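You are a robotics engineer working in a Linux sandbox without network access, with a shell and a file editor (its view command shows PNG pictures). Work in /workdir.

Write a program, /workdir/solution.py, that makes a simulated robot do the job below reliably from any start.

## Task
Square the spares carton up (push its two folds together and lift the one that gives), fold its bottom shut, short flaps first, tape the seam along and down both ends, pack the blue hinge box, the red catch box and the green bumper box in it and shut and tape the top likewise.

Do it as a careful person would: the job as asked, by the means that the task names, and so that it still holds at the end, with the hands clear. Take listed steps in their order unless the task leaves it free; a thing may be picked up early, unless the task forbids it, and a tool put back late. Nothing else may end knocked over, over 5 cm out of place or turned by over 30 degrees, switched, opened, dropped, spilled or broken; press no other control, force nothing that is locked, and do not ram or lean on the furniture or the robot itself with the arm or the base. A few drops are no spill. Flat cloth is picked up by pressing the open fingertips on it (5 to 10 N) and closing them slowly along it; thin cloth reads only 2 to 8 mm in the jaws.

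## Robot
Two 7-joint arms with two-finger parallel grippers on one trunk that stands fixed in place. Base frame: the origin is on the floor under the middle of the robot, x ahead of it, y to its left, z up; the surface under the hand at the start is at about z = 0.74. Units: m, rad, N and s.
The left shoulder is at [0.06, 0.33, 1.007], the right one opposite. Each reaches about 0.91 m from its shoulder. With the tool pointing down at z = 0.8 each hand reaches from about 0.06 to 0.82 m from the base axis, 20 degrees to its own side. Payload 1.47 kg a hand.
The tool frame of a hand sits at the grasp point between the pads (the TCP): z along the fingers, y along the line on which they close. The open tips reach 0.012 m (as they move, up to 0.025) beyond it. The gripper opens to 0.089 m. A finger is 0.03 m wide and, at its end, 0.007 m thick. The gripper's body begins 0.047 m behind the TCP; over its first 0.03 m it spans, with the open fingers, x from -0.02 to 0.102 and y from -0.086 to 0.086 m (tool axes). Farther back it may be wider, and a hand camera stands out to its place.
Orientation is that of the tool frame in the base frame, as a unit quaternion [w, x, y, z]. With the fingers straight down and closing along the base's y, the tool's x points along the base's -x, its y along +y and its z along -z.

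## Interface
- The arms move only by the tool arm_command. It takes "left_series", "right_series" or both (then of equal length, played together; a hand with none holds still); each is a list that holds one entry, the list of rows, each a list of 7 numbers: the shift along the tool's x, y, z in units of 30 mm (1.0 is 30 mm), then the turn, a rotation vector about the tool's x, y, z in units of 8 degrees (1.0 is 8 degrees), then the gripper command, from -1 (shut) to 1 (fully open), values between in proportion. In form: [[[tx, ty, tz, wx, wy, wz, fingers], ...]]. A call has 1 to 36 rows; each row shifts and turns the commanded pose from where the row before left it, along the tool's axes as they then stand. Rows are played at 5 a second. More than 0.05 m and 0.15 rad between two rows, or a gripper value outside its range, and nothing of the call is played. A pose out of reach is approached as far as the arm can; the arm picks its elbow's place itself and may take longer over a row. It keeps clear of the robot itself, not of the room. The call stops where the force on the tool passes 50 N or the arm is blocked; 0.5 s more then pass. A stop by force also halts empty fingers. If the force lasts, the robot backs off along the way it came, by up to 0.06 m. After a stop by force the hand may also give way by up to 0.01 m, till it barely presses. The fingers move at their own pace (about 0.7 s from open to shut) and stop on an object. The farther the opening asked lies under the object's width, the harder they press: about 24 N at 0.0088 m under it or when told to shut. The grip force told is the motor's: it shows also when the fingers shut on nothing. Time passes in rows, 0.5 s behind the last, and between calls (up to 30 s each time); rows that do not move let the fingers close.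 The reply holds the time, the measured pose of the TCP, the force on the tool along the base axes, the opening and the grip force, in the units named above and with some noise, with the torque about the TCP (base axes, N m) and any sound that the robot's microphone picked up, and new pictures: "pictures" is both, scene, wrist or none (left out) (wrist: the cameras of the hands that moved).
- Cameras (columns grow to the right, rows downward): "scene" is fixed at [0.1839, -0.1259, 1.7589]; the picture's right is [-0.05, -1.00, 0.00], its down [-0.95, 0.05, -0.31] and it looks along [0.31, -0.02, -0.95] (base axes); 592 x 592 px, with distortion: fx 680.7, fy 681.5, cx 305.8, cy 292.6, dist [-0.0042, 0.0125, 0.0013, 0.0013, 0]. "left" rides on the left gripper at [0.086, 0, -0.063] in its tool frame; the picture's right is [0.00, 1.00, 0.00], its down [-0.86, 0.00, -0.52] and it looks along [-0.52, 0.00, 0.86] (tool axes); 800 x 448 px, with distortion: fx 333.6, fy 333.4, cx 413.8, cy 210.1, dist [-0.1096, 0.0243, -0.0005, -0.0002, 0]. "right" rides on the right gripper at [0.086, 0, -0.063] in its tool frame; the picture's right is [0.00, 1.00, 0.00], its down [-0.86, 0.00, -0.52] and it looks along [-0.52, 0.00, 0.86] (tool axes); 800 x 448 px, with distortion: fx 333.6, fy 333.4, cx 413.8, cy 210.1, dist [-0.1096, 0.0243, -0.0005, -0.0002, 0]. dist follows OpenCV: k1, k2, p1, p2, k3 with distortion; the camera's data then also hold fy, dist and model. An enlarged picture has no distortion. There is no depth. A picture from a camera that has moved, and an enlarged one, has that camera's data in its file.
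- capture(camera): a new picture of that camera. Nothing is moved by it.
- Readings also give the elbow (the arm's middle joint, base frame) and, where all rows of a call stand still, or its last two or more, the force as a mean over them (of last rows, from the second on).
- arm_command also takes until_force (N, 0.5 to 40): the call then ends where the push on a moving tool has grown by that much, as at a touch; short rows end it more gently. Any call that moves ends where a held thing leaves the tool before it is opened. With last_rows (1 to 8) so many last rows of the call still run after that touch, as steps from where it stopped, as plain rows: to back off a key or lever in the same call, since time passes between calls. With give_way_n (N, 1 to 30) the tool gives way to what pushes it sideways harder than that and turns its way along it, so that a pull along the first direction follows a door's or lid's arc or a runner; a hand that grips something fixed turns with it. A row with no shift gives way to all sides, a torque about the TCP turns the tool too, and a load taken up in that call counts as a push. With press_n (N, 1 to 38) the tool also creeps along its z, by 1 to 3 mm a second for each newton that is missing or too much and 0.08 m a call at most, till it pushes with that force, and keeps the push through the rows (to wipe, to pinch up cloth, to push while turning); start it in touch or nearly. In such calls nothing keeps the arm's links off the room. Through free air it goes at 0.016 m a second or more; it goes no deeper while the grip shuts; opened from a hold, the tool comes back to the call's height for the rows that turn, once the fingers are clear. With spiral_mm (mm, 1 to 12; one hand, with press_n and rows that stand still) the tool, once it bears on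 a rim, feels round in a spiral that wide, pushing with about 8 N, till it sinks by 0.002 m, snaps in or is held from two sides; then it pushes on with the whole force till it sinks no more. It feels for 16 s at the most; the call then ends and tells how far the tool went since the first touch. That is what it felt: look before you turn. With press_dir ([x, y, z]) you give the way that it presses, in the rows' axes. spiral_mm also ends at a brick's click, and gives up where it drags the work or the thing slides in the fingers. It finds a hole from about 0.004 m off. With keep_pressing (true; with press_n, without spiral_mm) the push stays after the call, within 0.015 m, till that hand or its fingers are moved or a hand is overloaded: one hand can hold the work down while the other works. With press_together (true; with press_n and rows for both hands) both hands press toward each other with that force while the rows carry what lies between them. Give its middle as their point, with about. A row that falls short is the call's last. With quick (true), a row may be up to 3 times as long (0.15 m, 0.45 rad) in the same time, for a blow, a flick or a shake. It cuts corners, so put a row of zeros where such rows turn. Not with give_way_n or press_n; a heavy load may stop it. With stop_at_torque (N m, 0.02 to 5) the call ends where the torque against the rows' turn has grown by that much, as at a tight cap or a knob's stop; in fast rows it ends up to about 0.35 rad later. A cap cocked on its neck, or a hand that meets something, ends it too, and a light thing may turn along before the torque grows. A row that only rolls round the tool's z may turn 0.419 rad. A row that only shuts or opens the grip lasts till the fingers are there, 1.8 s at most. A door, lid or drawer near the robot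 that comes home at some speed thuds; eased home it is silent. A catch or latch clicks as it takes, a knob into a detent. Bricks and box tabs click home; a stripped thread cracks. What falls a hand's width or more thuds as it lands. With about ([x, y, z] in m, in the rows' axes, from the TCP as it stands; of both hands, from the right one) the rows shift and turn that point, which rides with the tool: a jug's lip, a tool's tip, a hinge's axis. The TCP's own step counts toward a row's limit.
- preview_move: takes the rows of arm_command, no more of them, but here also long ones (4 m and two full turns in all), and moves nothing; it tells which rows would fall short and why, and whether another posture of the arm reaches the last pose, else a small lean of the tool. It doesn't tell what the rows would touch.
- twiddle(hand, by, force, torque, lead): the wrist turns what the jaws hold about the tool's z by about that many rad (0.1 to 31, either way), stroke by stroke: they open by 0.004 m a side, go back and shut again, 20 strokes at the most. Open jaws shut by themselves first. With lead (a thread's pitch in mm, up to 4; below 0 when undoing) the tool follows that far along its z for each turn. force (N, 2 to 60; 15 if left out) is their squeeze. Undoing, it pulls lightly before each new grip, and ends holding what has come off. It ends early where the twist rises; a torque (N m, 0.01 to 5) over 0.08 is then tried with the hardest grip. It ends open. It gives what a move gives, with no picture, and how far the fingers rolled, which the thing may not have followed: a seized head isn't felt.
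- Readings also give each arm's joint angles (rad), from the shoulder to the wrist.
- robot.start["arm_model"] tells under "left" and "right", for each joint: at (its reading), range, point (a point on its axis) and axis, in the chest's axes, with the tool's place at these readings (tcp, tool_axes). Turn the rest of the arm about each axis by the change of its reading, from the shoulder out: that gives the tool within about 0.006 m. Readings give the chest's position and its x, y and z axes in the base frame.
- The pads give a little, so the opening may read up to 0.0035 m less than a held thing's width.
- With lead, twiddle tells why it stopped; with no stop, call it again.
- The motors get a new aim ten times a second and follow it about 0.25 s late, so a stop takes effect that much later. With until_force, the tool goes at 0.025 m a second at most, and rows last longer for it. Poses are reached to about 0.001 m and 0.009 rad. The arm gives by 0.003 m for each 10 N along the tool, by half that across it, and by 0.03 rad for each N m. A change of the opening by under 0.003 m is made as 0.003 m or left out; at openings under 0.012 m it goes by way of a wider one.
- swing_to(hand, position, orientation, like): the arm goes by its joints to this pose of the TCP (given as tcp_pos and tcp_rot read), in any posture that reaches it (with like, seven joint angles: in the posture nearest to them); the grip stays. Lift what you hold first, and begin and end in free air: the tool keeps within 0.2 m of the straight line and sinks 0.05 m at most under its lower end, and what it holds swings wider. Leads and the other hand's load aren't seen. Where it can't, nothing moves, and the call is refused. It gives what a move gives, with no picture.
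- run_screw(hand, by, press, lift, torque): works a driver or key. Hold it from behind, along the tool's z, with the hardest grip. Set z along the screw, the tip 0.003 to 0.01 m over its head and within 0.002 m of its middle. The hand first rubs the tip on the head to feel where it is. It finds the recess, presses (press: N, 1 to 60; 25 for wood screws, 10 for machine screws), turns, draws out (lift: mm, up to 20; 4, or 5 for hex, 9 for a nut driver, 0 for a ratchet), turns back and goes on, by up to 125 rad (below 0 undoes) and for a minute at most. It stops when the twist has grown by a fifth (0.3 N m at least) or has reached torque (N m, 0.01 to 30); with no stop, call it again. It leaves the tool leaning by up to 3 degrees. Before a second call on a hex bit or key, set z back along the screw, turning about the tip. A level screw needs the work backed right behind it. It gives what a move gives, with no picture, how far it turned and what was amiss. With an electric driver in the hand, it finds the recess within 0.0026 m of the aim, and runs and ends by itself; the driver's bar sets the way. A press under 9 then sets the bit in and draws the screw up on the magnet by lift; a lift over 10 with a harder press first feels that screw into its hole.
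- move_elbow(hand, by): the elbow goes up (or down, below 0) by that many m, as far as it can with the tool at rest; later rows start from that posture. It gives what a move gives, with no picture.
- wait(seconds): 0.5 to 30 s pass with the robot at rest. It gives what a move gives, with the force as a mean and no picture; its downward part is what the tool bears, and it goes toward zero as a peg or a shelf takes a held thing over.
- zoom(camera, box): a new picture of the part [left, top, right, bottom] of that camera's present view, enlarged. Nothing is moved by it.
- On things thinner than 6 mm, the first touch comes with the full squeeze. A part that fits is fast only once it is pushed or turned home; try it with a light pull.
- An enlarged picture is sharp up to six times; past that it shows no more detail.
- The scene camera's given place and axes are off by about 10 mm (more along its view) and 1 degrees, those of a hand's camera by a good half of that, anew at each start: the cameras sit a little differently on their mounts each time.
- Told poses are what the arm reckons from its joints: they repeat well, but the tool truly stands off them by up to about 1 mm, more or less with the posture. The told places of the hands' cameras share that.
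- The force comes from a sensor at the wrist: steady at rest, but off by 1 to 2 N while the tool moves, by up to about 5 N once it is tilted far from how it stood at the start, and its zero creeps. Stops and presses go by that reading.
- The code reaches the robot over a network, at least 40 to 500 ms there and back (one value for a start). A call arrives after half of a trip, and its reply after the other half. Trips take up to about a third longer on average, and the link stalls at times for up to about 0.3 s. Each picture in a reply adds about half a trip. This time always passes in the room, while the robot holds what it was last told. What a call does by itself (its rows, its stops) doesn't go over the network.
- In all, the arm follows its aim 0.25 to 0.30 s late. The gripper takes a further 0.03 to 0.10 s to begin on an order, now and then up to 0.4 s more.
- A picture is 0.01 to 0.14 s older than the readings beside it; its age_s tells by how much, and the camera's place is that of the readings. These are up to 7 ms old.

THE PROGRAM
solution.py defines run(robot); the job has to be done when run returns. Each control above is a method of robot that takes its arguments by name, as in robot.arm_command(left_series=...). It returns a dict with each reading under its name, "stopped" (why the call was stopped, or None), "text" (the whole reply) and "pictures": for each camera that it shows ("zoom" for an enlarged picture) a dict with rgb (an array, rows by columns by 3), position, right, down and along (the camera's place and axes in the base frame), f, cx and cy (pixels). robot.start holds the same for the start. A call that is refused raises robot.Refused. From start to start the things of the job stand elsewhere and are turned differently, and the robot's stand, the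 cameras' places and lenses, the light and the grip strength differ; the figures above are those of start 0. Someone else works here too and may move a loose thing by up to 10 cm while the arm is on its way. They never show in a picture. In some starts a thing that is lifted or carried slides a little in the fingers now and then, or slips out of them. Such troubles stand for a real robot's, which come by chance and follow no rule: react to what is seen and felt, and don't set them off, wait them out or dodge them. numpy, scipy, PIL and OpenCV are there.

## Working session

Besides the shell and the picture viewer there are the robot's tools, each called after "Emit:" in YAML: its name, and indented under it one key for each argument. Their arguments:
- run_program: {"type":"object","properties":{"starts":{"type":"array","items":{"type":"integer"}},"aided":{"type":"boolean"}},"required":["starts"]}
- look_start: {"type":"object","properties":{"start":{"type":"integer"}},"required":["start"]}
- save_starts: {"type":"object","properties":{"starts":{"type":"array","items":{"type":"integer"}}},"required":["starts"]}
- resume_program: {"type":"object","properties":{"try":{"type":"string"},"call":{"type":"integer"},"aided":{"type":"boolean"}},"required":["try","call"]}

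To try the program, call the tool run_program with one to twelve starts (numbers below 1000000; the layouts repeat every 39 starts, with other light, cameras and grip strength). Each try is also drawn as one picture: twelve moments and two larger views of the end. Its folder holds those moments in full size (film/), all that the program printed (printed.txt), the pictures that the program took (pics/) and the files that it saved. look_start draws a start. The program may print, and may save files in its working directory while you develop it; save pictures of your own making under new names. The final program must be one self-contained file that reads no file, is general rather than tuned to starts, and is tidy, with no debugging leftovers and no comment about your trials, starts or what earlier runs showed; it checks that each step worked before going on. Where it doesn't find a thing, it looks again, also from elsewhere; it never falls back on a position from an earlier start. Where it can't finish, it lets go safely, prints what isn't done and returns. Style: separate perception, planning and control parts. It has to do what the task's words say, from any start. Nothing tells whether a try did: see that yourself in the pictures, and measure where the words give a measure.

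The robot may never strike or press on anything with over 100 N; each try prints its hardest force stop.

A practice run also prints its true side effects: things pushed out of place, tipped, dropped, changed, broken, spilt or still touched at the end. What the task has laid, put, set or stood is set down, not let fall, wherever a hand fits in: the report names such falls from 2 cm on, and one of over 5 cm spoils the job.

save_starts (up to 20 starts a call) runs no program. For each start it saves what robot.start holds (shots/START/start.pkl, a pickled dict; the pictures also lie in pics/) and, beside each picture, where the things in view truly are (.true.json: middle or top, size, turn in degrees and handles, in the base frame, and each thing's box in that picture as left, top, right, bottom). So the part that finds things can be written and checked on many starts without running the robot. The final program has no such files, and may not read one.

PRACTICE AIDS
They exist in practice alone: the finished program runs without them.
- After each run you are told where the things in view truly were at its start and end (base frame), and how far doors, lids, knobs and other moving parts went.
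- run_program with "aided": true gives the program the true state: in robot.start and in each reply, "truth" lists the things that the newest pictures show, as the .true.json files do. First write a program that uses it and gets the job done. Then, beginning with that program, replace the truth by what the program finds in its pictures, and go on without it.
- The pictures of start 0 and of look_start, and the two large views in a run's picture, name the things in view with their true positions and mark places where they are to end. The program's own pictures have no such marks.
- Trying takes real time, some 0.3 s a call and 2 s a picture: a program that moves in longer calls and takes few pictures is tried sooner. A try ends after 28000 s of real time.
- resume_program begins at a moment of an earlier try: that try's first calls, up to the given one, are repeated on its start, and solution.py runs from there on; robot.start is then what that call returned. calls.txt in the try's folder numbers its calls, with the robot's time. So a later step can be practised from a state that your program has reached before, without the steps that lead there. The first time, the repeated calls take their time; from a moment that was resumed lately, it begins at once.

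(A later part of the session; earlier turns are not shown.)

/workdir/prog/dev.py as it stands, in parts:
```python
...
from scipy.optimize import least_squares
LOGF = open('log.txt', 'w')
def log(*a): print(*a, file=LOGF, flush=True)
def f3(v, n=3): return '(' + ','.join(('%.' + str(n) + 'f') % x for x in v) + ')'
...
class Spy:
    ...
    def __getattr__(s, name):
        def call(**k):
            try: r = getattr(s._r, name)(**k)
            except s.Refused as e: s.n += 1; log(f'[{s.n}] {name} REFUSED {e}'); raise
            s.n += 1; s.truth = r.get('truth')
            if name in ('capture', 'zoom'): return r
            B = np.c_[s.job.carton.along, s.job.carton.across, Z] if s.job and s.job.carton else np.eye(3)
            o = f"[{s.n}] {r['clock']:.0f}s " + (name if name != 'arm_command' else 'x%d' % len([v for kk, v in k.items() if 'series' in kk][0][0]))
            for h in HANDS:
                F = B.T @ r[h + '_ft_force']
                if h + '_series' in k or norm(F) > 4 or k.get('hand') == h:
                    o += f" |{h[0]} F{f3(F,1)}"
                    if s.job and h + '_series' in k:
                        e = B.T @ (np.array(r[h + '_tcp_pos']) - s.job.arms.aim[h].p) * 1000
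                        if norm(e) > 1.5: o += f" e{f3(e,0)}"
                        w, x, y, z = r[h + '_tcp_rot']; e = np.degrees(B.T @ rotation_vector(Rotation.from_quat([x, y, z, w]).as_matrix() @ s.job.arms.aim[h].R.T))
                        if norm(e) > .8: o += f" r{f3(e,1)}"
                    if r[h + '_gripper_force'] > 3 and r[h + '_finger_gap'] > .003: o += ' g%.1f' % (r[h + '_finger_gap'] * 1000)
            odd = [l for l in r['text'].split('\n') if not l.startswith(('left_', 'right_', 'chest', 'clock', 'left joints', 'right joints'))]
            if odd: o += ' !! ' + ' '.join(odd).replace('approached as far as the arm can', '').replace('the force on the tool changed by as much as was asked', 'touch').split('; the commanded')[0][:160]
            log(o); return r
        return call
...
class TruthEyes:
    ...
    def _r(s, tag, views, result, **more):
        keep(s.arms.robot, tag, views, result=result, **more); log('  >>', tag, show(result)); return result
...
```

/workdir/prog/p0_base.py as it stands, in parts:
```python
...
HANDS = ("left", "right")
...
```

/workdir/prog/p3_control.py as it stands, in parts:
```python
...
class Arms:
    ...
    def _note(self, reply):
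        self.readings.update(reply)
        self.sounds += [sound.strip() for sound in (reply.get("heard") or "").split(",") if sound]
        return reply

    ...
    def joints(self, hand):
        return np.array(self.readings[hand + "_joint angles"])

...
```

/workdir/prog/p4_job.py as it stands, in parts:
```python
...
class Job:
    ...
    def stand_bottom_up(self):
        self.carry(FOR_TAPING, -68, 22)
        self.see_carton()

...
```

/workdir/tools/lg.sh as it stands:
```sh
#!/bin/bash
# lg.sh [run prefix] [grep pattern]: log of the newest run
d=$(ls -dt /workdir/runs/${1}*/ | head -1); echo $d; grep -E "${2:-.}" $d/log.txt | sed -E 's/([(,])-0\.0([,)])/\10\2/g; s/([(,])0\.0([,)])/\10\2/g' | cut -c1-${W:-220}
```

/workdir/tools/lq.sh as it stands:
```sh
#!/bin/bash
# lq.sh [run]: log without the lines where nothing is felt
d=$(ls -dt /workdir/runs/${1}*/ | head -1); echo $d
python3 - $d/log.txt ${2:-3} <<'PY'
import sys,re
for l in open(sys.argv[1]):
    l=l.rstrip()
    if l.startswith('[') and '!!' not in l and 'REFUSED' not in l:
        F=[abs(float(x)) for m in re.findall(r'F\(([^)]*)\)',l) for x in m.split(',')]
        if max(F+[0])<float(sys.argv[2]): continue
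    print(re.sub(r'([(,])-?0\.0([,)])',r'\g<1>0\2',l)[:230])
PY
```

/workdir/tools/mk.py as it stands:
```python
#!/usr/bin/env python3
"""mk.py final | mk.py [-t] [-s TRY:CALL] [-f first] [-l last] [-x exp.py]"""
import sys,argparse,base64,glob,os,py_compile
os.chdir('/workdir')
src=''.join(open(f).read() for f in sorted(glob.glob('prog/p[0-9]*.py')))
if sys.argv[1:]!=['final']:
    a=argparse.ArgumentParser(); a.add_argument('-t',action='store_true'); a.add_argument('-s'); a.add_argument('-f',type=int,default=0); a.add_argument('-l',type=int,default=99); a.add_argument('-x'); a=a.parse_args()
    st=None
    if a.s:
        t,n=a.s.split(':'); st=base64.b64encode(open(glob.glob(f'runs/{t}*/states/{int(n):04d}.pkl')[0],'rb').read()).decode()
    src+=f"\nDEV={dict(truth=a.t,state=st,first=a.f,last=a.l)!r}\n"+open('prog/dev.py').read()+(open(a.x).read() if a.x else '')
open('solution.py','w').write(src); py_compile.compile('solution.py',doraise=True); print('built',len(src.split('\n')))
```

Emit:
run_program:
  starts: [2,3,4]
  aided: true

```text
start 2: the program ran to its end; ended at 210 s after 148 calls; force stops 0; side effects: spares carton right is still touched; spares carton back is still touched; spares hinge box is still touched; picture: runs/050_start2/film.png
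truly, at the start (base frame, m): spares carton middle [0.549, -0.235, 0.742], turned -137.0 degrees; blue hinge box middle [0.638, 0.032, 0.758], turned -37.0 degrees; spares carton inside top [0.519, -0.202, 0.813], turned -137.0 degrees; red catch box middle [0.712, 0.138, 0.759], turned -170.0 degrees; green bumper box middle [0.511, 0.075, 0.754], turned -41.0 degrees; spares carton back wall middle [0.447, -0.33, 0.751], turned to 178.0 degrees (shut 90.0, open 0.0); spares carton back top flap middle [0.506, -0.393, 0.751], turned to 0.0 degrees (shut 90.0, open 0.0); spares carton back bottom flap middle [0.388, -0.267, 0.751], turned to 0.0 degrees (shut 90.0, open 0.0); spares carton right bottom flap middle [0.369, -0.29, 0.744], turned to -0.0 degrees (shut 90.0, open 0.0); spares carton front top flap middle [0.608, -0.298, 0.742], turned to 0.0 degrees (shut 90.0, open 0.0); spares carton left wall middle [0.571, -0.214, 0.748], turned to 2.0 degrees (shut 90.0, open 0.0); spares carton left top flap middle [0.628, -0.274, 0.748], turned to 0.0 degrees (shut 90.0, open 0.0); spares carton front bottom flap middle [0.49, -0.171, 0.742], turned to 0.0 degrees (shut 90.0, open 0.0); spares carton left bottom flap middle [0.515, -0.154, 0.748], turned to 0.0 degrees (shut 90.0, open 0.0)
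truly, at the end (base frame, m): spares carton middle [0.581, 0.081, 0.742], turned -115.0 degrees; blue hinge box middle [0.646, 0.308, 0.759], turned 10.0 degrees; spares carton inside top [0.54, 0.1, 0.813], turned -115.0 degrees; red catch box middle [0.389, 0.31, 0.759], turned -170.0 degrees; green bumper box middle [0.511, 0.309, 0.754], turned 10.0 degrees; spares carton right wall middle [0.512, -0.065, 0.778], turned to 30.5 degrees (shut 90.0, open 0.0); spares carton left wall middle [0.598, 0.118, 0.781], turned to 30.5 degrees (shut 90.0, open 0.0); spares carton back wall middle [0.529, -0.028, 0.817], turned to 149.5 degrees (shut 90.0, open 0.0); spares carton right bottom flap middle [0.438, -0.03, 0.777], turned to -0.0 degrees (shut 90.0, open 0.0); spares carton right top flap middle [0.587, -0.1, 0.777], turned to -0.0 degrees (shut 90.0, open 0.0); spares carton left top flap middle [0.673, 0.083, 0.781], turned to 0.0 degrees (shut 90.0, open 0.0); spares carton left bottom flap middle [0.523, 0.153, 0.781], turned to 0.3 degrees (shut 90.0, open 0.0); spares carton back bottom flap middle [0.451, 0.009, 0.817], turned to 0.0 degrees (shut 90.0, open 0.0); spares carton back top flap middle [0.608, -0.065, 0.816], turned to 0.5 degrees (shut 90.0, open 0.0); spares carton front top flap middle [0.659, 0.044, 0.742], turned to 0.2 degrees (shut 90.0, open 0.0); spares carton front bottom flap middle [0.502, 0.118, 0.742], turned to 0.0 degrees (shut 90.0, open 0.0)
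truly, parts that move: spares carton back wall turns from 90 (shut) to 0 (open) degrees: 178 at the start, 89.8 to 178 on the way, 149.5 at the end; spares carton back top flap turns from 90 (shut) to 0 (open) degrees: 0 at the start, 0 to 0.6 on the way, 0.5 at the end; spares carton back bottom flap turns from 90 (shut) to 0 (open) degrees: 0 at the start, 0 to 0 on the way, 0 at the end; spares carton right bottom flap turns from 90 (shut) to 0 (open) degrees: -0 at the start, -0 to -0 on the way, -0 at the end; spares carton front top flap turns from 90 (shut) to 0 (open) degrees: 0 at the start, 0 to 0.2 on the way, 0.2 at the end; spares carton left wall turns from 90 (shut) to 0 (open) degrees: 2 at the start, 2 to 90.2 on the way, 30.5 at the end; spares carton left top flap turns from 90 (shut) to 0 (open) degrees: 0 at the start, 0 to 0 on the way, 0 at the end; spares carton front bottom flap turns from 90 (shut) to 0 (open) degrees: 0 at the start, -0.1 to 0.1 on the way, 0 at the end
FAILED Failure('the hands do not find the folds')

start 3: the program ran to its end; ended at 198 s after 122 calls; force stops 0; side effects: none; picture: runs/050_start3/film.png
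truly, at the start (base frame, m): spares carton middle [0.593, 0.01, 0.742], turned -78.0 degrees; blue hinge box middle [0.466, 0.181, 0.758], turned 81.0 degrees; spares carton inside top [0.55, 0.001, 0.813], turned -78.0 degrees; red catch box middle [0.74, 0.273, 0.759], turned -170.0 degrees; green bumper box middle [0.799, 0.096, 0.754], turned -101.0 degrees; spares carton back bottom flap middle [0.538, -0.144, 0.751], turned to 0.0 degrees (shut 90.0, open 0.0); spares carton front bottom flap middle [0.509, -0.007, 0.742], turned to 0.0 degrees (shut 90.0, open 0.0); spares carton left bottom flap middle [0.507, 0.023, 0.748], turned to 0.0 degrees (shut 90.0, open 0.0); spares carton left wall middle [0.587, 0.04, 0.748], turned to 2.0 degrees (shut 90.0, open 0.0); spares carton back wall middle [0.622, -0.127, 0.751], turned to 178.0 degrees (shut 90.0, open 0.0); spares carton left top flap middle [0.668, 0.057, 0.748], turned to 0.0 degrees (shut 90.0, open 0.0)
truly, at the end (base frame, m): spares carton middle [0.535, -0.04, 0.742], turned -114.0 degrees; blue hinge box middle [0.466, 0.309, 0.758], turned -170.0 degrees; red catch box middle [0.74, 0.273, 0.759], turned -170.0 degrees; green bumper box middle [0.629, 0.309, 0.754], turned -80.0 degrees; spares carton left wall middle [0.575, 0.05, 0.814], turned to 87.4 degrees (shut 90.0, open 0.0); spares carton right wall middle [0.492, -0.136, 0.814], turned to 87.4 degrees (shut 90.0, open 0.0); spares carton left top flap middle [0.65, 0.016, 0.814], turned to 0.0 degrees (shut 90.0, open 0.0); spares carton left bottom flap middle [0.5, 0.084, 0.814], turned to 0.0 degrees (shut 90.0, open 0.0); spares carton right top flap middle [0.567, -0.17, 0.813], turned to -0.0 degrees (shut 90.0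, open 0.0); spares carton right bottom flap middle [0.417, -0.102, 0.813], turned to 0.0 degrees (shut 90.0, open 0.0); spares carton back wall middle [0.532, -0.046, 0.885], turned to 92.6 degrees (shut 90.0, open 0.0); spares carton front top flap middle [0.613, -0.075, 0.742], turned to 0.2 degrees (shut 90.0, open 0.0); spares carton front bottom flap middle [0.456, -0.005, 0.742], turned to 0.1 degrees (shut 90.0, open 0.0); spares carton back top flap middle [0.611, -0.081, 0.885], turned to 0.0 degrees (shut 90.0, open 0.0); spares carton back bottom flap middle [0.453, -0.01, 0.885], turned to 0.0 degrees (shut 90.0, open 0.0); red tape gun middle [0.686, -0.515, 0.769], turned 5.0 degrees
truly, parts that move: spares carton back bottom flap turns from 90 (shut) to 0 (open) degrees: 0 at the start, 0 to 0 on the way, 0 at the end; spares carton front bottom flap turns from 90 (shut) to 0 (open) degrees: 0 at the start, 0 to 0.1 on the way, 0.1 at the end; spares carton left bottom flap turns from 90 (shut) to 0 (open) degrees: 0 at the start, 0 to 0 on the way, 0 at the end; spares carton left wall turns from 90 (shut) to 0 (open) degrees: 2 at the start, 2 to 135 on the way, 87.4 at the end; spares carton back wall turns from 90 (shut) to 0 (open) degrees: 178 at the start, 45 to 178 on the way, 92.6 at the end; spares carton left top flap turns from 90 (shut) to 0 (open) degrees: 0 at the start, 0 to 0 on the way, 0 at the end; spares carton front top flap turns from 90 (shut) to 0 (open) degrees: 0 at the start, 0 to 0.2 on the way, 0.2 at the end; spares carton right bottom flap turns from 90 (shut) to 0 (open) degrees: -0 at the start, -0 to 0.1 on the way, 0 at the end
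FAILED Failure('the left and right hand stopped short (reach)')

start 4: the program ran to its end; ended at 286 s after 146 calls; force stops 0; side effects: spares catch box on the floor; picture: runs/050_start4/film.png
truly, at the start (base frame, m): spares carton middle [0.627, -0.221, 0.742], turned -123.0 degrees; blue hinge box middle [0.532, 0.1, 0.758], turned -135.0 degrees; spares carton inside top [0.589, -0.197, 0.813], turned -123.0 degrees; red catch box middle [0.611, -0.026, 0.759], turned 26.0 degrees; green bumper box middle [0.818, 0.024, 0.754], turned 15.0 degrees; spares carton back bottom flap middle [0.479, -0.293, 0.751], turned to 0.0 degrees (shut 90.0, open 0.0); spares carton right bottom flap middle [0.466, -0.32, 0.744], turned to -0.0 degrees (shut 90.0, open 0.0); spares carton back wall middle [0.552, -0.339, 0.751], turned to 178.0 degrees (shut 90.0, open 0.0); spares carton left bottom flap middle [0.574, -0.152, 0.748], turned to 0.0 degrees (shut 90.0, open 0.0); spares carton front bottom flap middle [0.554, -0.175, 0.742], turned to 0.0 degrees (shut 90.0, open 0.0); spares carton back top flap middle [0.624, -0.386, 0.751], turned to 0.0 degrees (shut 90.0, open 0.0); spares carton left wall middle [0.643, -0.196, 0.748], turned to 2.0 degrees (shut 90.0, open 0.0)
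truly, at the end (base frame, m): spares carton middle [0.597, 0.112, 0.742], turned -113.0 degrees; spares carton inside top [0.555, 0.13, 0.813], turned -113.0 degrees; spares carton back wall middle [0.596, 0.111, 0.885], turned to 90.8 degrees (shut 90.0, open 0.0); spares carton right wall middle [0.556, 0.018, 0.814], turned to 89.2 degrees (shut 90.0, open 0.0); spares carton back bottom flap middle [0.516, 0.145, 0.885], turned to 0.0 degrees (shut 90.0, open 0.0); spares carton back top flap middle [0.675, 0.077, 0.885], turned to 0.4 degrees (shut 90.0, open 0.0); spares carton right bottom flap middle [0.48, 0.05, 0.813], turned to -0.0 degrees (shut 90.0, open 0.0); spares carton right top flap middle [0.632, -0.014, 0.813], turned to 0.0 degrees (shut 90.0, open 0.0); spares carton left wall middle [0.636, 0.205, 0.814], turned to 89.2 degrees (shut 90.0, open 0.0); spares carton left bottom flap middle [0.56, 0.237, 0.814], turned to 0.3 degrees (shut 90.0, open 0.0); spares carton left top flap middle [0.712, 0.173, 0.814], turned to 0.0 degrees (shut 90.0, open 0.0); spares carton front bottom flap middle [0.517, 0.146, 0.742], turned to 0.1 degrees (shut 90.0, open 0.0); spares carton front top flap middle [0.676, 0.078, 0.742], turned to 0.2 degrees (shut 90.0, open 0.0)
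truly, parts that move: spares carton back bottom flap turns from 90 (shut) to 0 (open) degrees: 0 at the start, 0 to 0 on the way, 0 at the end; spares carton right bottom flap turns from 90 (shut) to 0 (open) degrees: -0 at the start, -0 to -0 on the way, -0 at the end; spares carton back wall turns from 90 (shut) to 0 (open) degrees: 178 at the start, 45 to 178 on the way, 90.8 at the end; spares carton left bottom flap turns from 90 (shut) to 0 (open) degrees: 0 at the start, 0 to 0.5 on the way, 0.3 at the end; spares carton front bottom flap turns from 90 (shut) to 0 (open) degrees: 0 at the start, -0.1 to 0.1 on the way, 0.1 at the end; spares carton back top flap turns from 90 (shut) to 0 (open) degrees: 0 at the start, 0 to 0.5 on the way, 0.4 at the end; spares carton left wall turns from 90 (shut) to 0 (open) degrees: 2 at the start, 2 to 135 on the way, 89.2 at the end; spares carton front top flap turns from 90 (shut) to 0 (open) degrees: 0 at the start, 0 to 0.3 on the way, 0.2 at the end
FAILED Failure('the left and right hand stopped short (reach)')
```

```bash
cd /workdir; for d in $(ls -d runs/05*); do echo $d; grep -E "FAILED|FINISHED|^end|====" $d/log.txt | tail -3 | cut -c1-300; done
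```

```text
runs/050_start2
==== step 1 squaring the carton @12
FAILED Failure('the hands do not find the folds') in run>square_carton>bend_past_square
end @148 cpu 11
runs/050_start3
==== step 2 standing it bottom up @118
FAILED Failure('the left and right hand stopped short (reach)') in run>stand_bottom_up>carry>move
end @122 cpu 10
runs/050_start4
==== step 1 squaring the carton @12
FAILED Failure('the left and right hand stopped short (reach)') in run>square_carton>bend_past_square>see_carton>look>go_over>rise>move
end @146 cpu 14
```

```bash
cd /workdir; tools/lq.sh 050_start2 3 | sed -n '/lift_fold/,$p' | cut -c1-170; echo; tools/lq.sh 050_start3 3 | tail -8
```

```text
-- lift_fold @74
[79] 119s x2 |l F(0.3,-0.9,2.7) e(-0,0,2) |r F(0.4,-0.3,3.8) e(1,0,1)
[80] 120s x3 |l F(-1.3,-0.2,2.7) e(-1,0,2) |r F(2.5,-0.2,4.8) e(2,1,1)
[81] 121s x3 |l F(-0.9,0.3,2.5) |r F(2.4,0,5.1)
[82] 122s x3 |l F(-6.5,-0.9,3.0) e(-6,-0,1) |r F(8.7,-0.4,5.1) e(5,0,-0)
[83] 124s x3 |l F(-13.9,0.2,2.9) e(-13,0,1) |r F(16.4,0,3.9) e(9,-0,-1) r(-0.1,-0.9,-0.1)
[84] 125s x3 |l F(-21.1,-1.1,3.2) e(-20,1,1) r(0,1.2,0.4) |r F(25.0,0.2,7.1) e(13,0,-2) r(-0.2,-1.2,-0.3)
[85] 126s x3 |l F(-28.5,-0.8,2.7) e(-26,1,2) r(0,1.7,0.4) |r F(31.1,0,5.1) e(17,0,-4) r(-0.5,-1.6,-0.2) g51.7
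[86] 127s x2 |l F(-30.2,-1.7,3.3) e(-28,1,2) r(0,1.9,0.4) |r F(31.1,1.4,3.0) e(17,-0,-4) r(-0.3,-1.7,-0.3)
[87] 128s x2 |l F(-30.3,-1.5,3.3) e(-28,1,1) r(0,1.9,0.4) |r F(31.4,0.8,1.5) e(17,0,-5) r(-0.4,-1.8,-0.3)
[88] 129s x2 |l F(-27.7,-0.1,2.7) e(-26,1,1) r(0,1.7,0.4) |r F(28.8,1.2,2.4) e(14,-0,-5) r(-0.3,-1.6,-0.2)
[89] 130s x2 |l F(-23.7,-1.2,3.0) e(-22,1,1) r(0,1.4,0.4) |r F(22.0,0.6,2.5) e(10,0,-3) r(-0.3,-1.2,-0.1)
[90] 131s x3 |l F(-14.1,-0.4,3.6) e(-13,0,1) r(0,0.9,0.3) |r F(12.6,0.8,2.0) e(6,-0,-1)
[91] 132s x4 |l F(-7.8,-0.2,3.2) e(-6,0,1) |r F(6.5,0.2,1.1) e(3,0,-1)
[92] 134s x6 |l F(-3.7,0.1,3.2) e(-3,0,1) |r F(4.1,0,1.1)
[93] 137s x11 |l F(-3.8,0.6,3.0) e(-3,0,1) |r F(2.2,0.1,1.3)
[94] 139s x9 |l F(-0.3,0.5,1.2) e(-1,0,2) |r F(0.8,0,0.4) e(-26,0,30) !! stopped in row 5 (right hand): the held thing left the tool
[95] 140s x5 |l F(-1.4,-1.8,4.6) e(-1,0,1) |r F(0,0.1,0.7)
[96] 141s x2 |l F(1.0,-1.0,4.5) e(0,-0,2) |r F(-0.1,0.3,0.3)
  >> carton lying (0.5298,-0.0280) h-115.0 a24.7 (0,0,0,0,0,0,0,0)
-- bend_past_square @100
[114] 164s x2 |l F(-2.6,0.4,2.0) |r F(3.2,0,1.6) e(1,0,2)
[115] 165s x7 |l F(-2.7,-0.5,3.4) e(-2,-0,1) |r F(2.4,-0.1,0.5) e(1,1,1)
[116] 167s x7 |l F(-2.5,0.6,4.2) e(-1,0,2) |r F(3.7,0.2,1.9) e(1,1,2)
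[117] 169s x7 |l F(-2.5,0.7,1.7) e(-2,-0,0) |r F(3.7,-0.1,3.8) e(1,2,4) g70.4
[118] 171s x3 |r F(3.4,-0.2,4.4) e(1,2,4) g70.7
[119] 172s x6 |l F(0.6,0.2,-0.1) e(35,-1,-26) !! stopped in row 4 (right hand): the held thing left the tool
  >> carton lying (0.5738,0.0690) h-115.0 a28.0 (0,0,0,0,0,0,0,0)
-- bend_past_square @129
[131] 195s x12 |l F(0.9,-1.8,9.1) e(-1,2,5) r(0,1.7,0.5) |r F(0,0.1,0.4)
[132] 196s x2 |l F(-0.8,-0.6,7.6) e(-2,2,5) r(0.1,1.6,0.4) |r F(0,0.1,0.4)
[133] 197s x2 |l F(-0.8,-0.6,8.2) e(-2,2,5) r(0.1,1.7,0.3) |r F(0.3,0,0.4)
[134] 198s x2 |l F(-0.6,-0.5,8.4) e(-3,2,5) r(0.1,1.7,0.2) |r F(0,0.1,0.2)
[135] 199s x2 |l F(-2.0,0.9,7.3) e(-3,2,6) r(0,1.5,-0.1) |r F(0.3,-0.2,0.3)
[136] 200s x2 |l F(-1.7,1.3,7.1) e(-3,2,6) r(0,1.5,-0.1) |r F(0.3,0,0.5)
[137] 200s x2 |l F(-1.5,1.2,7.2) e(-3,2,6) r(0,1.5,-0.1) |r F(0.3,-0.2,0.5)
[138] 202s x2 |l F(-1.7,1.1,7.2) e(-3,2,6) r(0,1.5,-0.1) |r F(0.4,0.2,0.5)
[139] 202s x2 |l F(-1.6,1.1,7.2) e(-3,2,6) r(0,1.5,-0.1) |r F(0.3,0,0.7)
[140] 203s x2 |l F(-1.5,1.1,7.3) e(-3,2,6) r(0,1.5,-0.1) |r F(0.3,0,0.4)
[141] 204s x2 |l F(-1.8,1.0,7.2) e(-3,2,6) r(0,1.5,-0.1) |r F(0.3,0.1,0.5)
[142] 205s x2 |l F(-1.5,0.9,7.4) e(-3,2,6) r(0,1.5,-0.1) |r F(0.2,0,0.7)
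[143] 206s x2 |l F(-1.4,1.0,7.3) e(-3,2,6) r(0,1.5,-0.1) |r F(0.3,0.1,0.5)
[144] 207s x2 |l F(-1.7,1.3,7.3) e(-3,2,6) r(0,1.5,-0.1) |r F(0.3,0,0.6)
[145] 208s x2 |l F(-1.7,1.0,7.3) e(-3,2,6) r(0,1.5,-0.1) |r F(0.1,0.3,0.5)
[146] 209s x2 |l F(-1.7,1.1,7.2) e(-3,2,6) r(0,1.5,-0.1) |r F(0.4,0,0.6)
[147] 210s x2 |l F(-1.3,0.9,7.3) e(-3,2,6) r(0,1.5,-0.1) |r F(0.4,-0.1,1.0)
FAILED Failure('the hands do not find the folds') in run>square_carton>bend_past_square
   snap riw=30 lew=30 baw=150 ribf=-0 ritf=-0 letf=0 lebf=0 babf=0 batf=0 frtf=0 frbf=0
end @148 cpu 11

  >> carton lying (0.5351,-0.0403) h-114.0 a87.4 (0,0,0,0,0,0,0,0)
==== step 2 standing it bottom up @118
-- stand_bottom_up @118
-- carry bottom up (0.4400,-0.1800) h-127.0 a90.0 (0,0,0,0,0,0,0,0) -68 22 @118
[121] 198s x4 |l F(-1.3,-0.8,2.8) e(-19,-0,-1) |r F(-1.9,-0.5,-1.0) e(22,-0,-0) !! right hand out of reach, : row 1 (row 1: the arm would meet the robot's body; short by 0.004 m and 0.0 rad)
FAILED Failure('the left and right hand stopped short (reach)') in run>stand_bottom_up>carry>move
   snap lew=87 riw=87 letf=0 lebf=0 ritf=-0 ribf=0 baw=93 frtf=0 frbf=0 batf=0 babf=0
end @122 cpu 10
```

```bash
cd /workdir; tools/lq.sh 050_start4 3 | sed -n '/slide_flat/,$p' | cut -c1-170
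```

```text
-- slide_flat_carton lying (0.5300,-0.0300) h-115.0 a2.0 (0,0,0,0,0,0,0,0) @44
[49] 94s x2 |l F(-0.5,-2.5,5.6) e(1,0,4) |r F(2.2,-3.0,9.5) e(-1,0,5)
[50] 95s x2 |l F(-0.7,-3.3,6.5) e(1,1,5) |r F(1.9,-3.5,10.3) e(-1,1,5)
[51] 96s x2 |l F(-0.2,-3.1,8.3) e(1,1,7) |r F(1.8,-3.3,10.7) e(-1,1,6)
[52] 101s x17 |l F(-1.0,1.4,9.7) e(1,3,7) r(0.8,-0.1,0.3) |r F(3.5,-3.0,14.7) e(-0,1,5)
  >> carton lying (0.5344,-0.0316) h-113.0 a2.0 (0,0,0,0,0,0,0,0)
-- make_room @56
-- park_box green @56
-- pick_box green Grasp(hand='left', turn=0.0, lean=np.float64(0.6981317007977318)) @56
  >> box green (0.8180,0.0240) h15.0
[68] 135s x6 |l F(0,0.1,0.6) e(-1,0,8) g39.2 !! stopped in row 5 (left hand): touch
  >> box green (0.4040,0.3110) h10.0
-- lift_fold @72
[77] 153s x2 |l F(0,-0.8,3.9) |r F(1.7,-2.3,4.1)
[78] 154s x2 |l F(-2.2,-0.3,3.8) e(-2,0,1) |r F(2.6,-0.7,3.6)
[79] 156s x2 |l F(-1.5,-0.5,2.9) e(-1,0,1) |r F(2.5,-1.1,4.2) e(0,1,1)
[80] 157s x2 |l F(-6.8,-1.7,4.8) e(-6,0,1) |r F(9.3,0,4.7) e(4,1,1)
[81] 159s x3 |l F(-15.2,-0.9,3.0) e(-13,0,0) r(-0.2,0.9,0.5) |r F(14.9,-0.7,3.8) e(8,0,-0)
[82] 160s x2 |l F(-21.4,-0.6,3.1) e(-20,0,1) r(-0.3,1.3,0.5) |r F(26.0,-1.3,5.8) e(13,1,-1) r(-0.1,-1.1,-0.4)
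[83] 162s x2 |l F(-28.1,-0.9,3.3) e(-26,1,1) r(-0.3,1.8,0.5) |r F(32.6,-0.2,5.8) e(16,0,-2) r(-0.2,-1.3,-0.5)
[84] 163s x2 |l F(-30.8,-0.8,3.3) e(-29,1,1) r(-0.3,2.0,0.5) |r F(30.7,0.3,1.2) e(16,0,-3) r(-0.1,-1.4,-0.5)
[85] 164s x2 |l F(-30.9,-0.7,3.1) e(-29,1,1) r(-0.3,2.0,0.5) |r F(32.5,-1.1,5.9) e(16,0,-2) r(-0.1,-1.4,-0.5) g51.4
[86] 166s x2 |l F(-31.0,-1.0,3.2) e(-29,1,1) r(-0.3,2.0,0.5) |r F(31.6,0,1.6) e(16,-0,-3) r(-0.2,-1.5,-0.5)
[87] 167s x2 |l F(-30.8,-0.9,3.4) e(-29,1,1) r(-0.3,2.0,0.5) |r F(31.9,-0.8,3.5) e(16,-0,-2) r(-0.2,-1.5,-0.5)
[88] 169s x2 |l F(-30.9,-1.1,3.3) e(-29,1,1) r(-0.3,2.0,0.5) |r F(31.8,0.3,1.1) e(16,-0,-5) r(-0.2,-1.5,-0.5)
[89] 170s x2 |l F(-28.2,-1.2,3.4) e(-26,1,1) r(-0.3,1.8,0.5) |r F(27.1,-0.1,2.6) e(14,0,-2) r(-0.1,-1.2,-0.5)
[90] 171s x2 |l F(-24.1,-0.3,2.8) e(-22,0,0) r(-0.4,1.5,0.5) |r F(22.5,-0.1,2.8) e(10,0,-2) r(-0.1,-0.8,-0.4)
[91] 173s x3 |l F(-14.9,-0.5,3.0) e(-13,0,0) r(-0.3,1.0,0.4) |r F(13.0,-0.5,1.8) e(6,0,-2)
[92] 175s x4 |l F(-8.1,-0.5,2.9) e(-7,0,0) |r F(7.9,-0.4,1.6) e(3,0,-0)
[93] 177s x6 |l F(-3.8,-0.7,3.1) e(-3,0,0) |r F(4.9,-0.6,1.2) e(2,0,-1)
[94] 180s x11 |l F(-3.8,-0.6,3.1) e(-3,0,0) |r F(3.8,-0.5,4.0) e(1,1,1)
[95] 182s x9 |l F(-2.0,0.1,2.0) |r F(1.3,-0.7,0.9) e(-6,0,9) !! stopped in row 8 (right hand): the held thing left the tool
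[97] 185s x2 |l F(0.6,-0.3,3.1) |r F(0.7,-0.8,0.6)
  >> carton lying (0.5334,-0.0336) h-113.0 a25.3 (0,0,0,0,0,0,0,0)
-- bend_past_square @101
[112] 212s x2 |l F(-2.2,0.5,3.0) |r F(2.1,-1.2,0.6)
[113] 213s x2 |l F(-1.9,0.3,3.0) |r F(3.1,-1.7,1.3)
[114] 215s x2 |l F(-2.8,-0.1,3.3) |r F(2.9,-1.5,0.7)
[115] 217s x7 |l F(-3.3,-1.3,3.2) e(-2,0,1) |r F(3.6,-1.0,0.9)
[116] 220s x7 |l F(-2.2,-0.2,3.7) e(-2,1,1) |r F(4.9,-0.8,2.5) e(0,-0,2) g66.2
[117] 223s x7 |l F(-3.5,0.8,1.3) e(-2,0,0) |r F(5.1,-1.4,4.8) e(-0,1,4) g69.9
[118] 225s x3 |r F(2.9,-0.7,4.0) e(0,0,3) g66.2
[119] 227s x6 |l F(-0.1,-0.5,0.4) e(19,-1,-14) !! stopped in row 5 (right hand): the held thing left the tool
  >> carton lying (0.5964,0.1144) h-113.0 a41.5 (0,0,0,0,0,0,0,0)
-- bend_past_square @129
[132] 256s x2 |l F(-2.2,0.4,2.7) e(-1,1,1) |r F(3.8,-1.5,2.9)
[133] 258s x7 |l F(-9.8,-1.3,9.1) e(-7,1,5) |r F(17.2,-4.9,15.5) e(6,3,7) r(0.1,-1.4,-0.3) g69.2
[134] 261s x7 |l F(-1.6,-0.3,0.6) |r F(2.6,-1.2,1.2) !! stopped in row 7 (left hand): the held thing left the tool
[137] 266s x3 |r F(2.6,-1.4,5.4) e(-0,0,4)
[138] 268s x6 |l F(0.3,-0.1,0.6) |r F(2.5,-1.5,5.5) !! heard: thud
[139] 270s x5 |r F(1.8,-1.1,6.5) e(-1,1,4)
[140] 272s x5 |r F(1.4,-1.2,1.9) e(1,1,9) r(0.1,0.8,0) !! stopped in row 4 (right hand): the held thing left the tool
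[141] 273s x2 |r F(-0.9,-0.4,7.0) e(-3,0,6) g66.2
[142] 275s x5 |r F(2.8,-1.8,6.4) e(-1,-1,3)
[143] 279s wait |r F(2.5,-2.1,5.9)
[145] 285s x4 |l F(-0.3,-0.2,0.4) e(0,-2,-12) |r F(0.6,-1.4,0.8) !! left hand out of reach, : row 4 (row 4: the arm is stretched; short by 0.012 m and 0.0 rad)
FAILED Failure('the left and right hand stopped short (reach)') in run>square_carton>bend_past_square>see_carton>look>go_over>rise>move
   snap baw=91 riw=89 babf=0 batf=0 ribf=-0 ritf=0 lew=89 lebf=0 letf=0 frbf=0 frtf=0
end @146 cpu 14
```

```bash
cd /workdir; tools/lg.sh 050_start2 | sed -n '/^\[101\]/,/^\[129\]/p' | cut -c1-200; tools/lg.sh 050_start3 | sed -n '/bend_past/,/step 2/p' | cut -c1-200; sed -n '118,121p' runs/050_start2/calls.txt | cut -c1-400
```

```text
[101] 149s x8 |l F(0.1,0.5,0.4) |r F(0,-0.2,0.3)
[102] 152s x12 |l F(-0.3,0.1,0) |r F(0.1,-0.2,0.6) e(0,1,1)
[103] 153s x2 |l F(-0.4,0.2,-0.2) |r F(0.1,0,0.7)
[104] 154s x2 |l F(0.1,0.4,-0.3) |r F(0,0.1,0.8)
[105] 155s x2 |l F(0.2,0.5,0.4) |r F(-0.2,0.1,0.6)
[106] 156s x2 |l F(-0.2,0.5,0.4) |r F(0,0.0,0.7)
[107] 157s x2 |l F(-1.5,0.5,0.5) |r F(1.6,-0.1,1.0)
[108] 158s x2 |l F(-2.6,-0.2,2.1) |r F(1.4,0.5,1.0)
[109] 159s x2 |l F(-2.6,-0.2,1.8) |r F(1.5,0.5,0.9)
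[110] 160s x2 |l F(-2.4,0.2,1.8) |r F(1.1,0,0.7)
[111] 160s x2 |l F(-2.6,0.2,1.9) |r F(1.6,-0.1,0.7)
[112] 162s x2 |l F(-2.5,0.2,2.1) |r F(2.0,0.2,1.0)
[113] 162s x2 |l F(-2.5,0.5,2.3) |r F(2.0,0.2,1.0) e(1,0,1)
[114] 164s x2 |l F(-2.6,0.4,2.0) |r F(3.2,0,1.6) e(1,0,2)
[115] 165s x7 |l F(-2.7,-0.5,3.4) e(-2,-0,1) |r F(2.4,-0.1,0.5) e(1,1,1)
[116] 167s x7 |l F(-2.5,0.6,4.2) e(-1,0,2) |r F(3.7,0.2,1.9) e(1,1,2)
[117] 169s x7 |l F(-2.5,0.7,1.7) e(-2,-0,0) |r F(3.7,-0.1,3.8) e(1,2,4) g70.4
[118] 171s x3 |r F(3.4,-0.2,4.4) e(1,2,4) g70.7
[119] 172s x6 |l F(0.6,0.2,-0.1) e(35,-1,-26) !! stopped in row 4 (right hand): the held thing left the tool
[120] 173s x3 |l F(0.6,0.3,-0.1)
[121] 175s x5 |r F(0,-0.1,0.2)
[122] 176s x5 |r F(-0.2,-0.1,0.5)
[123] 178s x5 |r F(0,0.1,0.7)
[124] 181s wait
[125] 185s x15 |r F(-0.1,0,0.5)
[126] 186s x4 |l F(-0.3,0.5,-0.3) |r F(0,0.0,0.3)
[127] 189s x8 |l F(0.3,-0.2,0.2) |r F(0.1,0.4,0.4)
  >> carton lying (0.5738,0.0690) h-115.0 a28.0 (0,0,0,0,0,0,0,0)
-- bend_past_square @129
[130] 192s x8 |l F(0,0.2,0) |r F(0,-0.1,0.4)
[131] 195s x12 |l F(0.9,-1.8,9.1) e(-1,2,5) r(0,1.7,0.5) |r F(0,0.1,0.4)
[132] 196s x2 |l F(-0.8,-0.6,7.6) e(-2,2,5) r(0.1,1.6,0.4) |r F(0,0.1,0.4)
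[133] 197s x2 |l F(-0.8,-0.6,8.2) e(-2,2,5) r(0.1,1.7,0.3) |r F(0.3,0,0.4)
[134] 198s x2 |l F(-0.6,-0.5,8.4) e(-3,2,5) r(0.1,1.7,0.2) |r F(0,0.1,0.2)
[135] 199s x2 |l F(-2.0,0.9,7.3) e(-3,2,6) r(0,1.5,-0.1) |r F(0.3,-0.2,0.3)
[136] 200s x2 |l F(-1.7,1.3,7.1) e(-3,2,6) r(0,1.5,-0.1) |r F(0.3,0,0.5)
[137] 200s x2 |l F(-1.5,1.2,7.2) e(-3,2,6) r(0,1.5,-0.1) |r F(0.3,-0.2,0.5)
[138] 202s x2 |l F(-1.7,1.1,7.2) e(-3,2,6) r(0,1.5,-0.1) |r F(0.4,0.2,0.5)
[139] 202s x2 |l F(-1.6,1.1,7.2) e(-3,2,6) r(0,1.5,-0.1) |r F(0.3,0,0.7)
[140] 203s x2 |l F(-1.5,1.1,7.3) e(-3,2,6) r(0,1.5,-0.1) |r F(0.3,0,0.4)
[141] 204s x2 |l F(-1.8,1.0,7.2) e(-3,2,6) r(0,1.5,-0.1) |r F(0.3,0.1,0.5)
[142] 205s x2 |l F(-1.5,0.9,7.4) e(-3,2,6) r(0,1.5,-0.1) |r F(0.2,0,0.7)
[143] 206s x2 |l F(-1.4,1.0,7.3) e(-3,2,6) r(0,1.5,-0.1) |r F(0.3,0.1,0.5)
[144] 207s x2 |l F(-1.7,1.3,7.3) e(-3,2,6) r(0,1.5,-0.1) |r F(0.3,0,0.6)
[145] 208s x2 |l F(-1.7,1.0,7.3) e(-3,2,6) r(0,1.5,-0.1) |r F(0.1,0.3,0.5)
[146] 209s x2 |l F(-1.7,1.1,7.2) e(-3,2,6) r(0,1.5,-0.1) |r F(0.4,0,0.6)
[147] 210s x2 |l F(-1.3,0.9,7.3) e(-3,2,6) r(0,1.5,-0.1) |r F(0.4,-0.1,1.0)
FAILED Failure('the hands do not find the folds') in run>square_carton>bend_past_square
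   snap riw=30 lew=30 baw=150 ribf=-0 ritf=-0 letf=0 lebf=0 babf=0 batf=0 frtf=0 frbf=0
end @148 cpu 11
-- bend_past_square @86
[87] 143s x10 |l F(-0.5,0,1.4) |r F(-1.1,-0.3,-0.7)
[88] 146s x12 |l F(-0.3,-0.1,1.7) |r F(-0.7,-0.4,-0.4)
[89] 147s x2 |l F(-0.5,0.1,1.4) |r F(-0.7,-0.2,-0.6)
[90] 148s x2 |l F(-0.5,0.1,1.3) |r F(-0.5,-0.1,-1.0)
[91] 149s x2 |l F(-2.3,0.4,2.6) |r F(0,-0.3,-0.6)
[92] 150s x2 |l F(-1.8,0.3,2.2) e(0,-1,2) |r F(-0.1,-0.2,-0.7)
[93] 151s x2 |l F(-2.8,-0.4,3.8) e(-1,-1,1) |r F(0,-0.1,-0.7)
[94] 152s x2 |l F(-3.0,0,3.7) e(-0,-1,1) |r F(-0.2,-0.3,-0.9)
[95] 153s x2 |l F(-2.4,0.2,4.2) e(-0,-1,1) |r F(-0.1,-0.1,-0.8)
[96] 154s x2 |l F(-2.2,0.2,3.9) e(0,-1,1) |r F(-0.2,-0.4,-0.7)
[97] 156s x2 |l F(-2.4,-0.3,4.4) e(-0,-1,1) |r F(-0.6,-0.3,-0.9)
[98] 157s x2 |l F(-2.4,-0.2,4.3) e(-0,-1,1) |r F(0.2,-0.6,-0.7)
[99] 158s x2 |l F(-2.6,0,4.2) e(-0,-1,1) |r F(0.2,-0.6,-0.7)
[100] 159s x2 |l F(-2.6,-0.1,4.3) e(-0,-1,1) |r F(0.2,-0.1,-0.5)
[101] 160s x2 |l F(-2.6,0,4.2) e(-0,-1,1) |r F(1.3,-0.5,-0.2)
[102] 161s x2 |l F(-2.6,0,4.1) e(-0,-1,1) |r F(2.0,-0.6,0.2)
[103] 163s x7 |l F(-3.5,-1.2,4.2) e(-2,-0,2) |r F(1.5,-0.1,-0.8)
[104] 165s x7 |l F(-3.1,0.1,4.9) e(-1,0,3) |r F(3.3,-0.3,0.9) g66.8
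[105] 167s x7 |l F(-4.8,0.4,2.9) e(-3,-0,2) |r F(2.2,0.1,1.6) e(0,0,2) g67.6
[106] 168s x3 |l F(-4.4,0.7,2.4) |r F(1.3,-2.1,6.4) e(-1,1,3) g66.4
[107] 170s x6 |l F(-0.4,-0.3,1.4) |r F(1.0,-1.7,6.0) g66.4
[108] 172s x5 |r F(0.1,-0.3,1.1) e(-1,1,5) !! stopped in row 5 (right hand): the held thing left the tool
[109] 173s x1 |r F(-1.6,0.1,6.8) e(-2,1,4) r(0.2,0.9,-0.3) g65.6
[110] 174s x5 |r F(-5.3,0.4,9.7) e(-4,1,6) r(0.2,1.2,-0.3) g66.8
[111] 176s x5 |r F(-0.7,0.4,0.1) e(1,-0,4) !! stopped in row 4 (right hand): the held thing left the tool
[112] 177s x2 |r F(1.3,-1.3,5.1) e(-0,0,2)
[113] 181s wait |r F(0.7,-0.9,4.9)
[114] 184s x15 |r F(-1.0,0.1,0.8)
[115] 186s x4 |l F(-0.4,0,0.6) |r F(-0.9,0,-1.0)
[116] 189s x10 |l F(-0.1,0.2,0.4) |r F(-0.6,-0.3,-0.3)
  >> carton lying (0.5351,-0.0403) h-114.0 a87.4 (0,0,0,0,0,0,0,0)
==== step 2 standing it bottom up @118
118 170.6 s arm_command
119 171.9 s arm_command
120 173.0 s arm_command
121 174.6 s arm_command
```

```bash
cd /workdir; tools/lg.sh 050_start3 | sed -n '/step 2/,$p' | cut -c1-200; ls runs/050_start3 runs/050_start3/states runs/050_start3/film; python3 - <<'E'
s=open('/workdir/prog/dev.py').read()
s=s.replace("            log(o); return r","""            if 'out of reach' in r['text'] or name in ('swing_to', 'move_elbow'): o += ''.join(f" {h[0]}q{f3(r[h + '_joint angles'],2)} el{f3(r[h + '_elbow'],2)}" for h in HANDS if h + ' hand out' in r['text'] or k.get('hand') == h)
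            log(o); JLOG.write(f"{s.n} " + ' '.join(f3(r[h + '_joint angles'],2) + f3(r[h + '_elbow'],2) for h in HANDS) + '\\n'); JLOG.flush(); return r""")
s=s.replace("LOGF = open('log.txt', 'w')","LOGF = open('log.txt', 'w'); JLOG = open('joints.txt', 'w')")
open('/workdir/prog/dev.py','w').write(s)
E
```

```text
==== step 2 standing it bottom up @118
-- stand_bottom_up @118
-- carry bottom up (0.4400,-0.1800) h-127.0 a90.0 (0,0,0,0,0,0,0,0) -68 22 @118
[119] 195s x24 |l F(-0.8,-0.9,2.7) |r F(-2.4,-0.6,-0.9)
[120] 197s x7 |l F(-1.0,-0.9,2.8) |r F(-2.3,-0.6,-0.7)
[121] 198s x4 |l F(-1.3,-0.8,2.8) e(-19,-0,-1) |r F(-1.9,-0.5,-1.0) e(22,-0,-0) !! right hand out of reach, : row 1 (row 1: the arm would meet the robot's body; short by 0.004 m and 0.0 rad)
FAILED Failure('the left and right hand stopped short (reach)') in run>stand_bottom_up>carry>move
   snap lew=87 riw=87 letf=0 lebf=0 ritf=-0 ribf=0 baw=93 frtf=0 frbf=0 batf=0 babf=0
end @122 cpu 10
runs/050_start3:
calls.txt
film
film.png
log.txt
looks
pics
printed.txt
solution.py
states

runs/050_start3/film:
00_0s.png
01_11s.png
02_33s.png
03_47s.png
04_68s.png
05_81s.png
06_101s.png
07_113s.png
08_133s.png
09_151s.png
10_177s.png
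11_198s.png

runs/050_start3/states:
0000.pkl
0012.pkl
0028.pkl
0044.pkl
0056.pkl
0086.pkl
0118.pkl
0122.pkl
```

View /workdir/runs/050_start3/film.png

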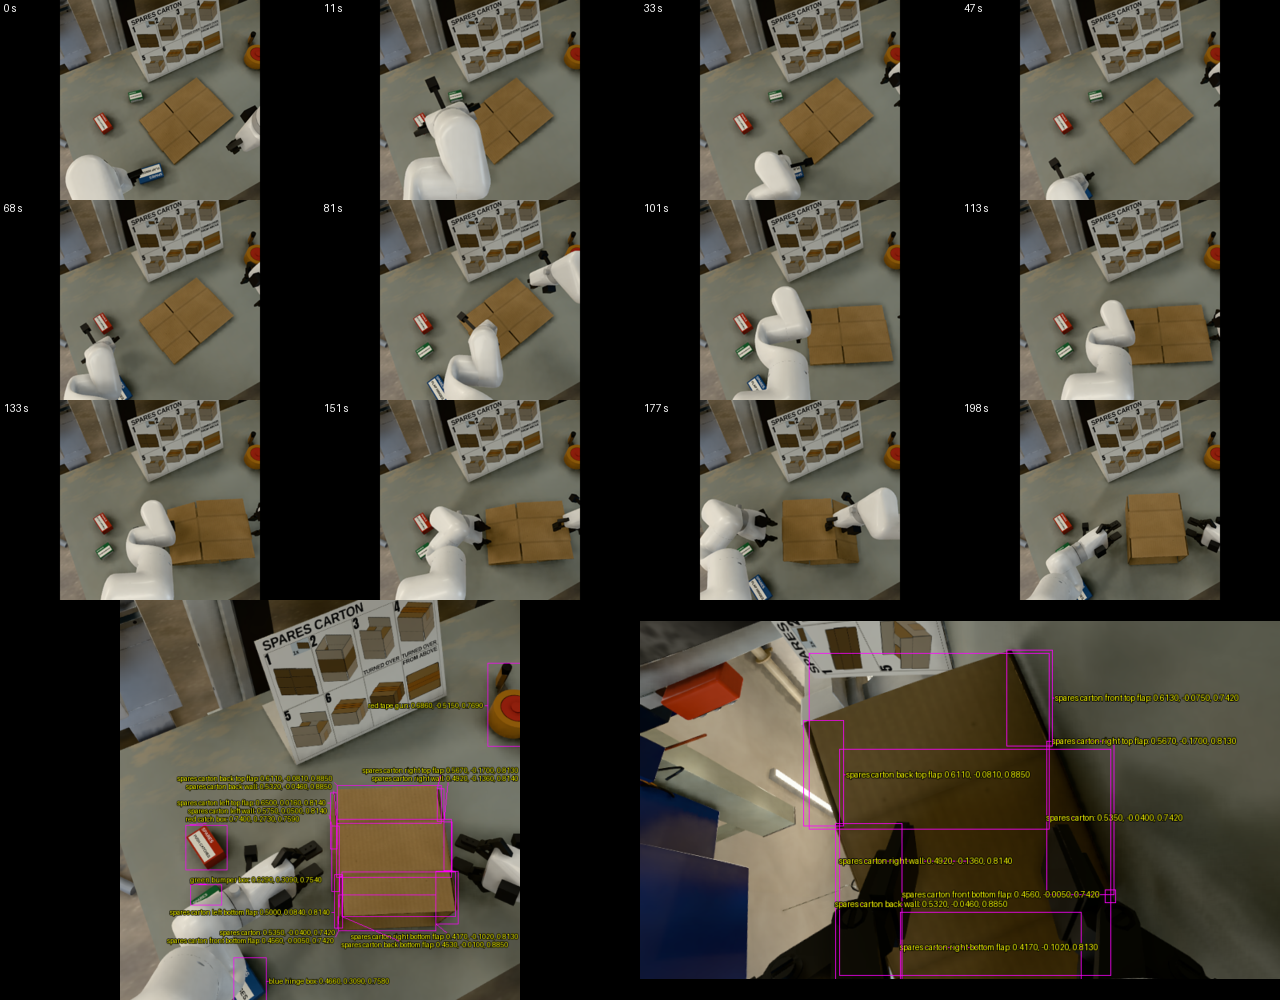

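```bash
cd /workdir; cat > exp/j1.py <<'E'
def experiment(job):
    arms=job.arms
    log('q', f3(arms.joints('right'),2), f3(arms.readings['right_elbow'],2))
    try: job.stand_bottom_up()
    except Failure as e:
        log('fail', e)
        for by in (0.05,0.05,-0.2):
            r=arms.robot.move_elbow(hand='right',by=by); arms._note(r)
            p=arms.robot._r.preview_move(right_series=[[[0,0,1,0,0,0,0.3]]]); log(p['text'][:400])
E
tools/mk.py -t -s 050_start3:118 -x exp/j1.py
```

```text
built 1330
```

Emit:
resume_program:
  try: "050_start3"
  call: 118
  aided: true

```text
start 3: the program ran to its end; ended at 201 s after 9 calls; force stops 0; side effects: none; picture: runs/051_start3/film.png
truly, at the start (base frame, m): spares carton middle [0.593, 0.01, 0.742], turned -78.0 degrees; blue hinge box middle [0.466, 0.181, 0.758], turned 81.0 degrees; spares carton inside top [0.55, 0.001, 0.813], turned -78.0 degrees; red catch box middle [0.74, 0.273, 0.759], turned -170.0 degrees; green bumper box middle [0.799, 0.096, 0.754], turned -101.0 degrees; spares carton back bottom flap middle [0.538, -0.144, 0.751], turned to 0.0 degrees (shut 90.0, open 0.0); spares carton front bottom flap middle [0.509, -0.007, 0.742], turned to 0.0 degrees (shut 90.0, open 0.0); spares carton left bottom flap middle [0.507, 0.023, 0.748], turned to 0.0 degrees (shut 90.0, open 0.0); spares carton left wall middle [0.587, 0.04, 0.748], turned to 2.0 degrees (shut 90.0, open 0.0); spares carton back wall middle [0.622, -0.127, 0.751], turned to 178.0 degrees (shut 90.0, open 0.0); spares carton left top flap middle [0.668, 0.057, 0.748], turned to 0.0 degrees (shut 90.0, open 0.0)
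truly, at the end (base frame, m): spares carton middle [0.535, -0.04, 0.742], turned -114.0 degrees; blue hinge box middle [0.466, 0.309, 0.758], turned -170.0 degrees; spares carton inside top [0.494, -0.022, 0.813], turned -114.0 degrees; red catch box middle [0.74, 0.273, 0.759], turned -170.0 degrees; green bumper box middle [0.629, 0.309, 0.754], turned -80.0 degrees; spares carton left wall middle [0.575, 0.05, 0.814], turned to 87.4 degrees (shut 90.0, open 0.0); spares carton right wall middle [0.492, -0.136, 0.814], turned to 87.4 degrees (shut 90.0, open 0.0); spares carton left top flap middle [0.65, 0.016, 0.814], turned to 0.0 degrees (shut 90.0, open 0.0); spares carton left bottom flap middle [0.5, 0.084, 0.814], turned to 0.0 degrees (shut 90.0, open 0.0); spares carton right top flap middle [0.567, -0.17, 0.813], turned to -0.0 degrees (shut 90.0, open 0.0); spares carton right bottom flap middle [0.417, -0.102, 0.813], turned to 0.0 degrees (shut 90.0, open 0.0); spares carton back wall middle [0.532, -0.046, 0.885], turned to 92.6 degrees (shut 90.0, open 0.0); spares carton front top flap middle [0.613, -0.075, 0.742], turned to 0.2 degrees (shut 90.0, open 0.0); spares carton front bottom flap middle [0.456, -0.005, 0.742], turned to 0.1 degrees (shut 90.0, open 0.0); spares carton back top flap middle [0.611, -0.081, 0.885], turned to 0.0 degrees (shut 90.0, open 0.0); spares carton back bottom flap middle [0.453, -0.01, 0.885], turned to 0.0 degrees (shut 90.0, open 0.0)
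truly, parts that move: spares carton back bottom flap turns from 90 (shut) to 0 (open) degrees: 0 at the start, 0 to 0 on the way, 0 at the end; spares carton front bottom flap turns from 90 (shut) to 0 (open) degrees: 0 at the start, 0 to 0.1 on the way, 0.1 at the end; spares carton left bottom flap turns from 90 (shut) to 0 (open) degrees: 0 at the start, 0 to 0 on the way, 0 at the end; spares carton left wall turns from 90 (shut) to 0 (open) degrees: 2 at the start, 2 to 135 on the way, 87.4 at the end; spares carton back wall turns from 90 (shut) to 0 (open) degrees: 178 at the start, 45 to 178 on the way, 92.6 at the end; spares carton left top flap turns from 90 (shut) to 0 (open) degrees: 0 at the start, 0 to 0 on the way, 0 at the end; spares carton front top flap turns from 90 (shut) to 0 (open) degrees: 0 at the start, 0 to 0.2 on the way, 0.2 at the end; spares carton back top flap turns from 90 (shut) to 0 (open) degrees: 0 at the start, 0 to 0 on the way, 0 at the end
```

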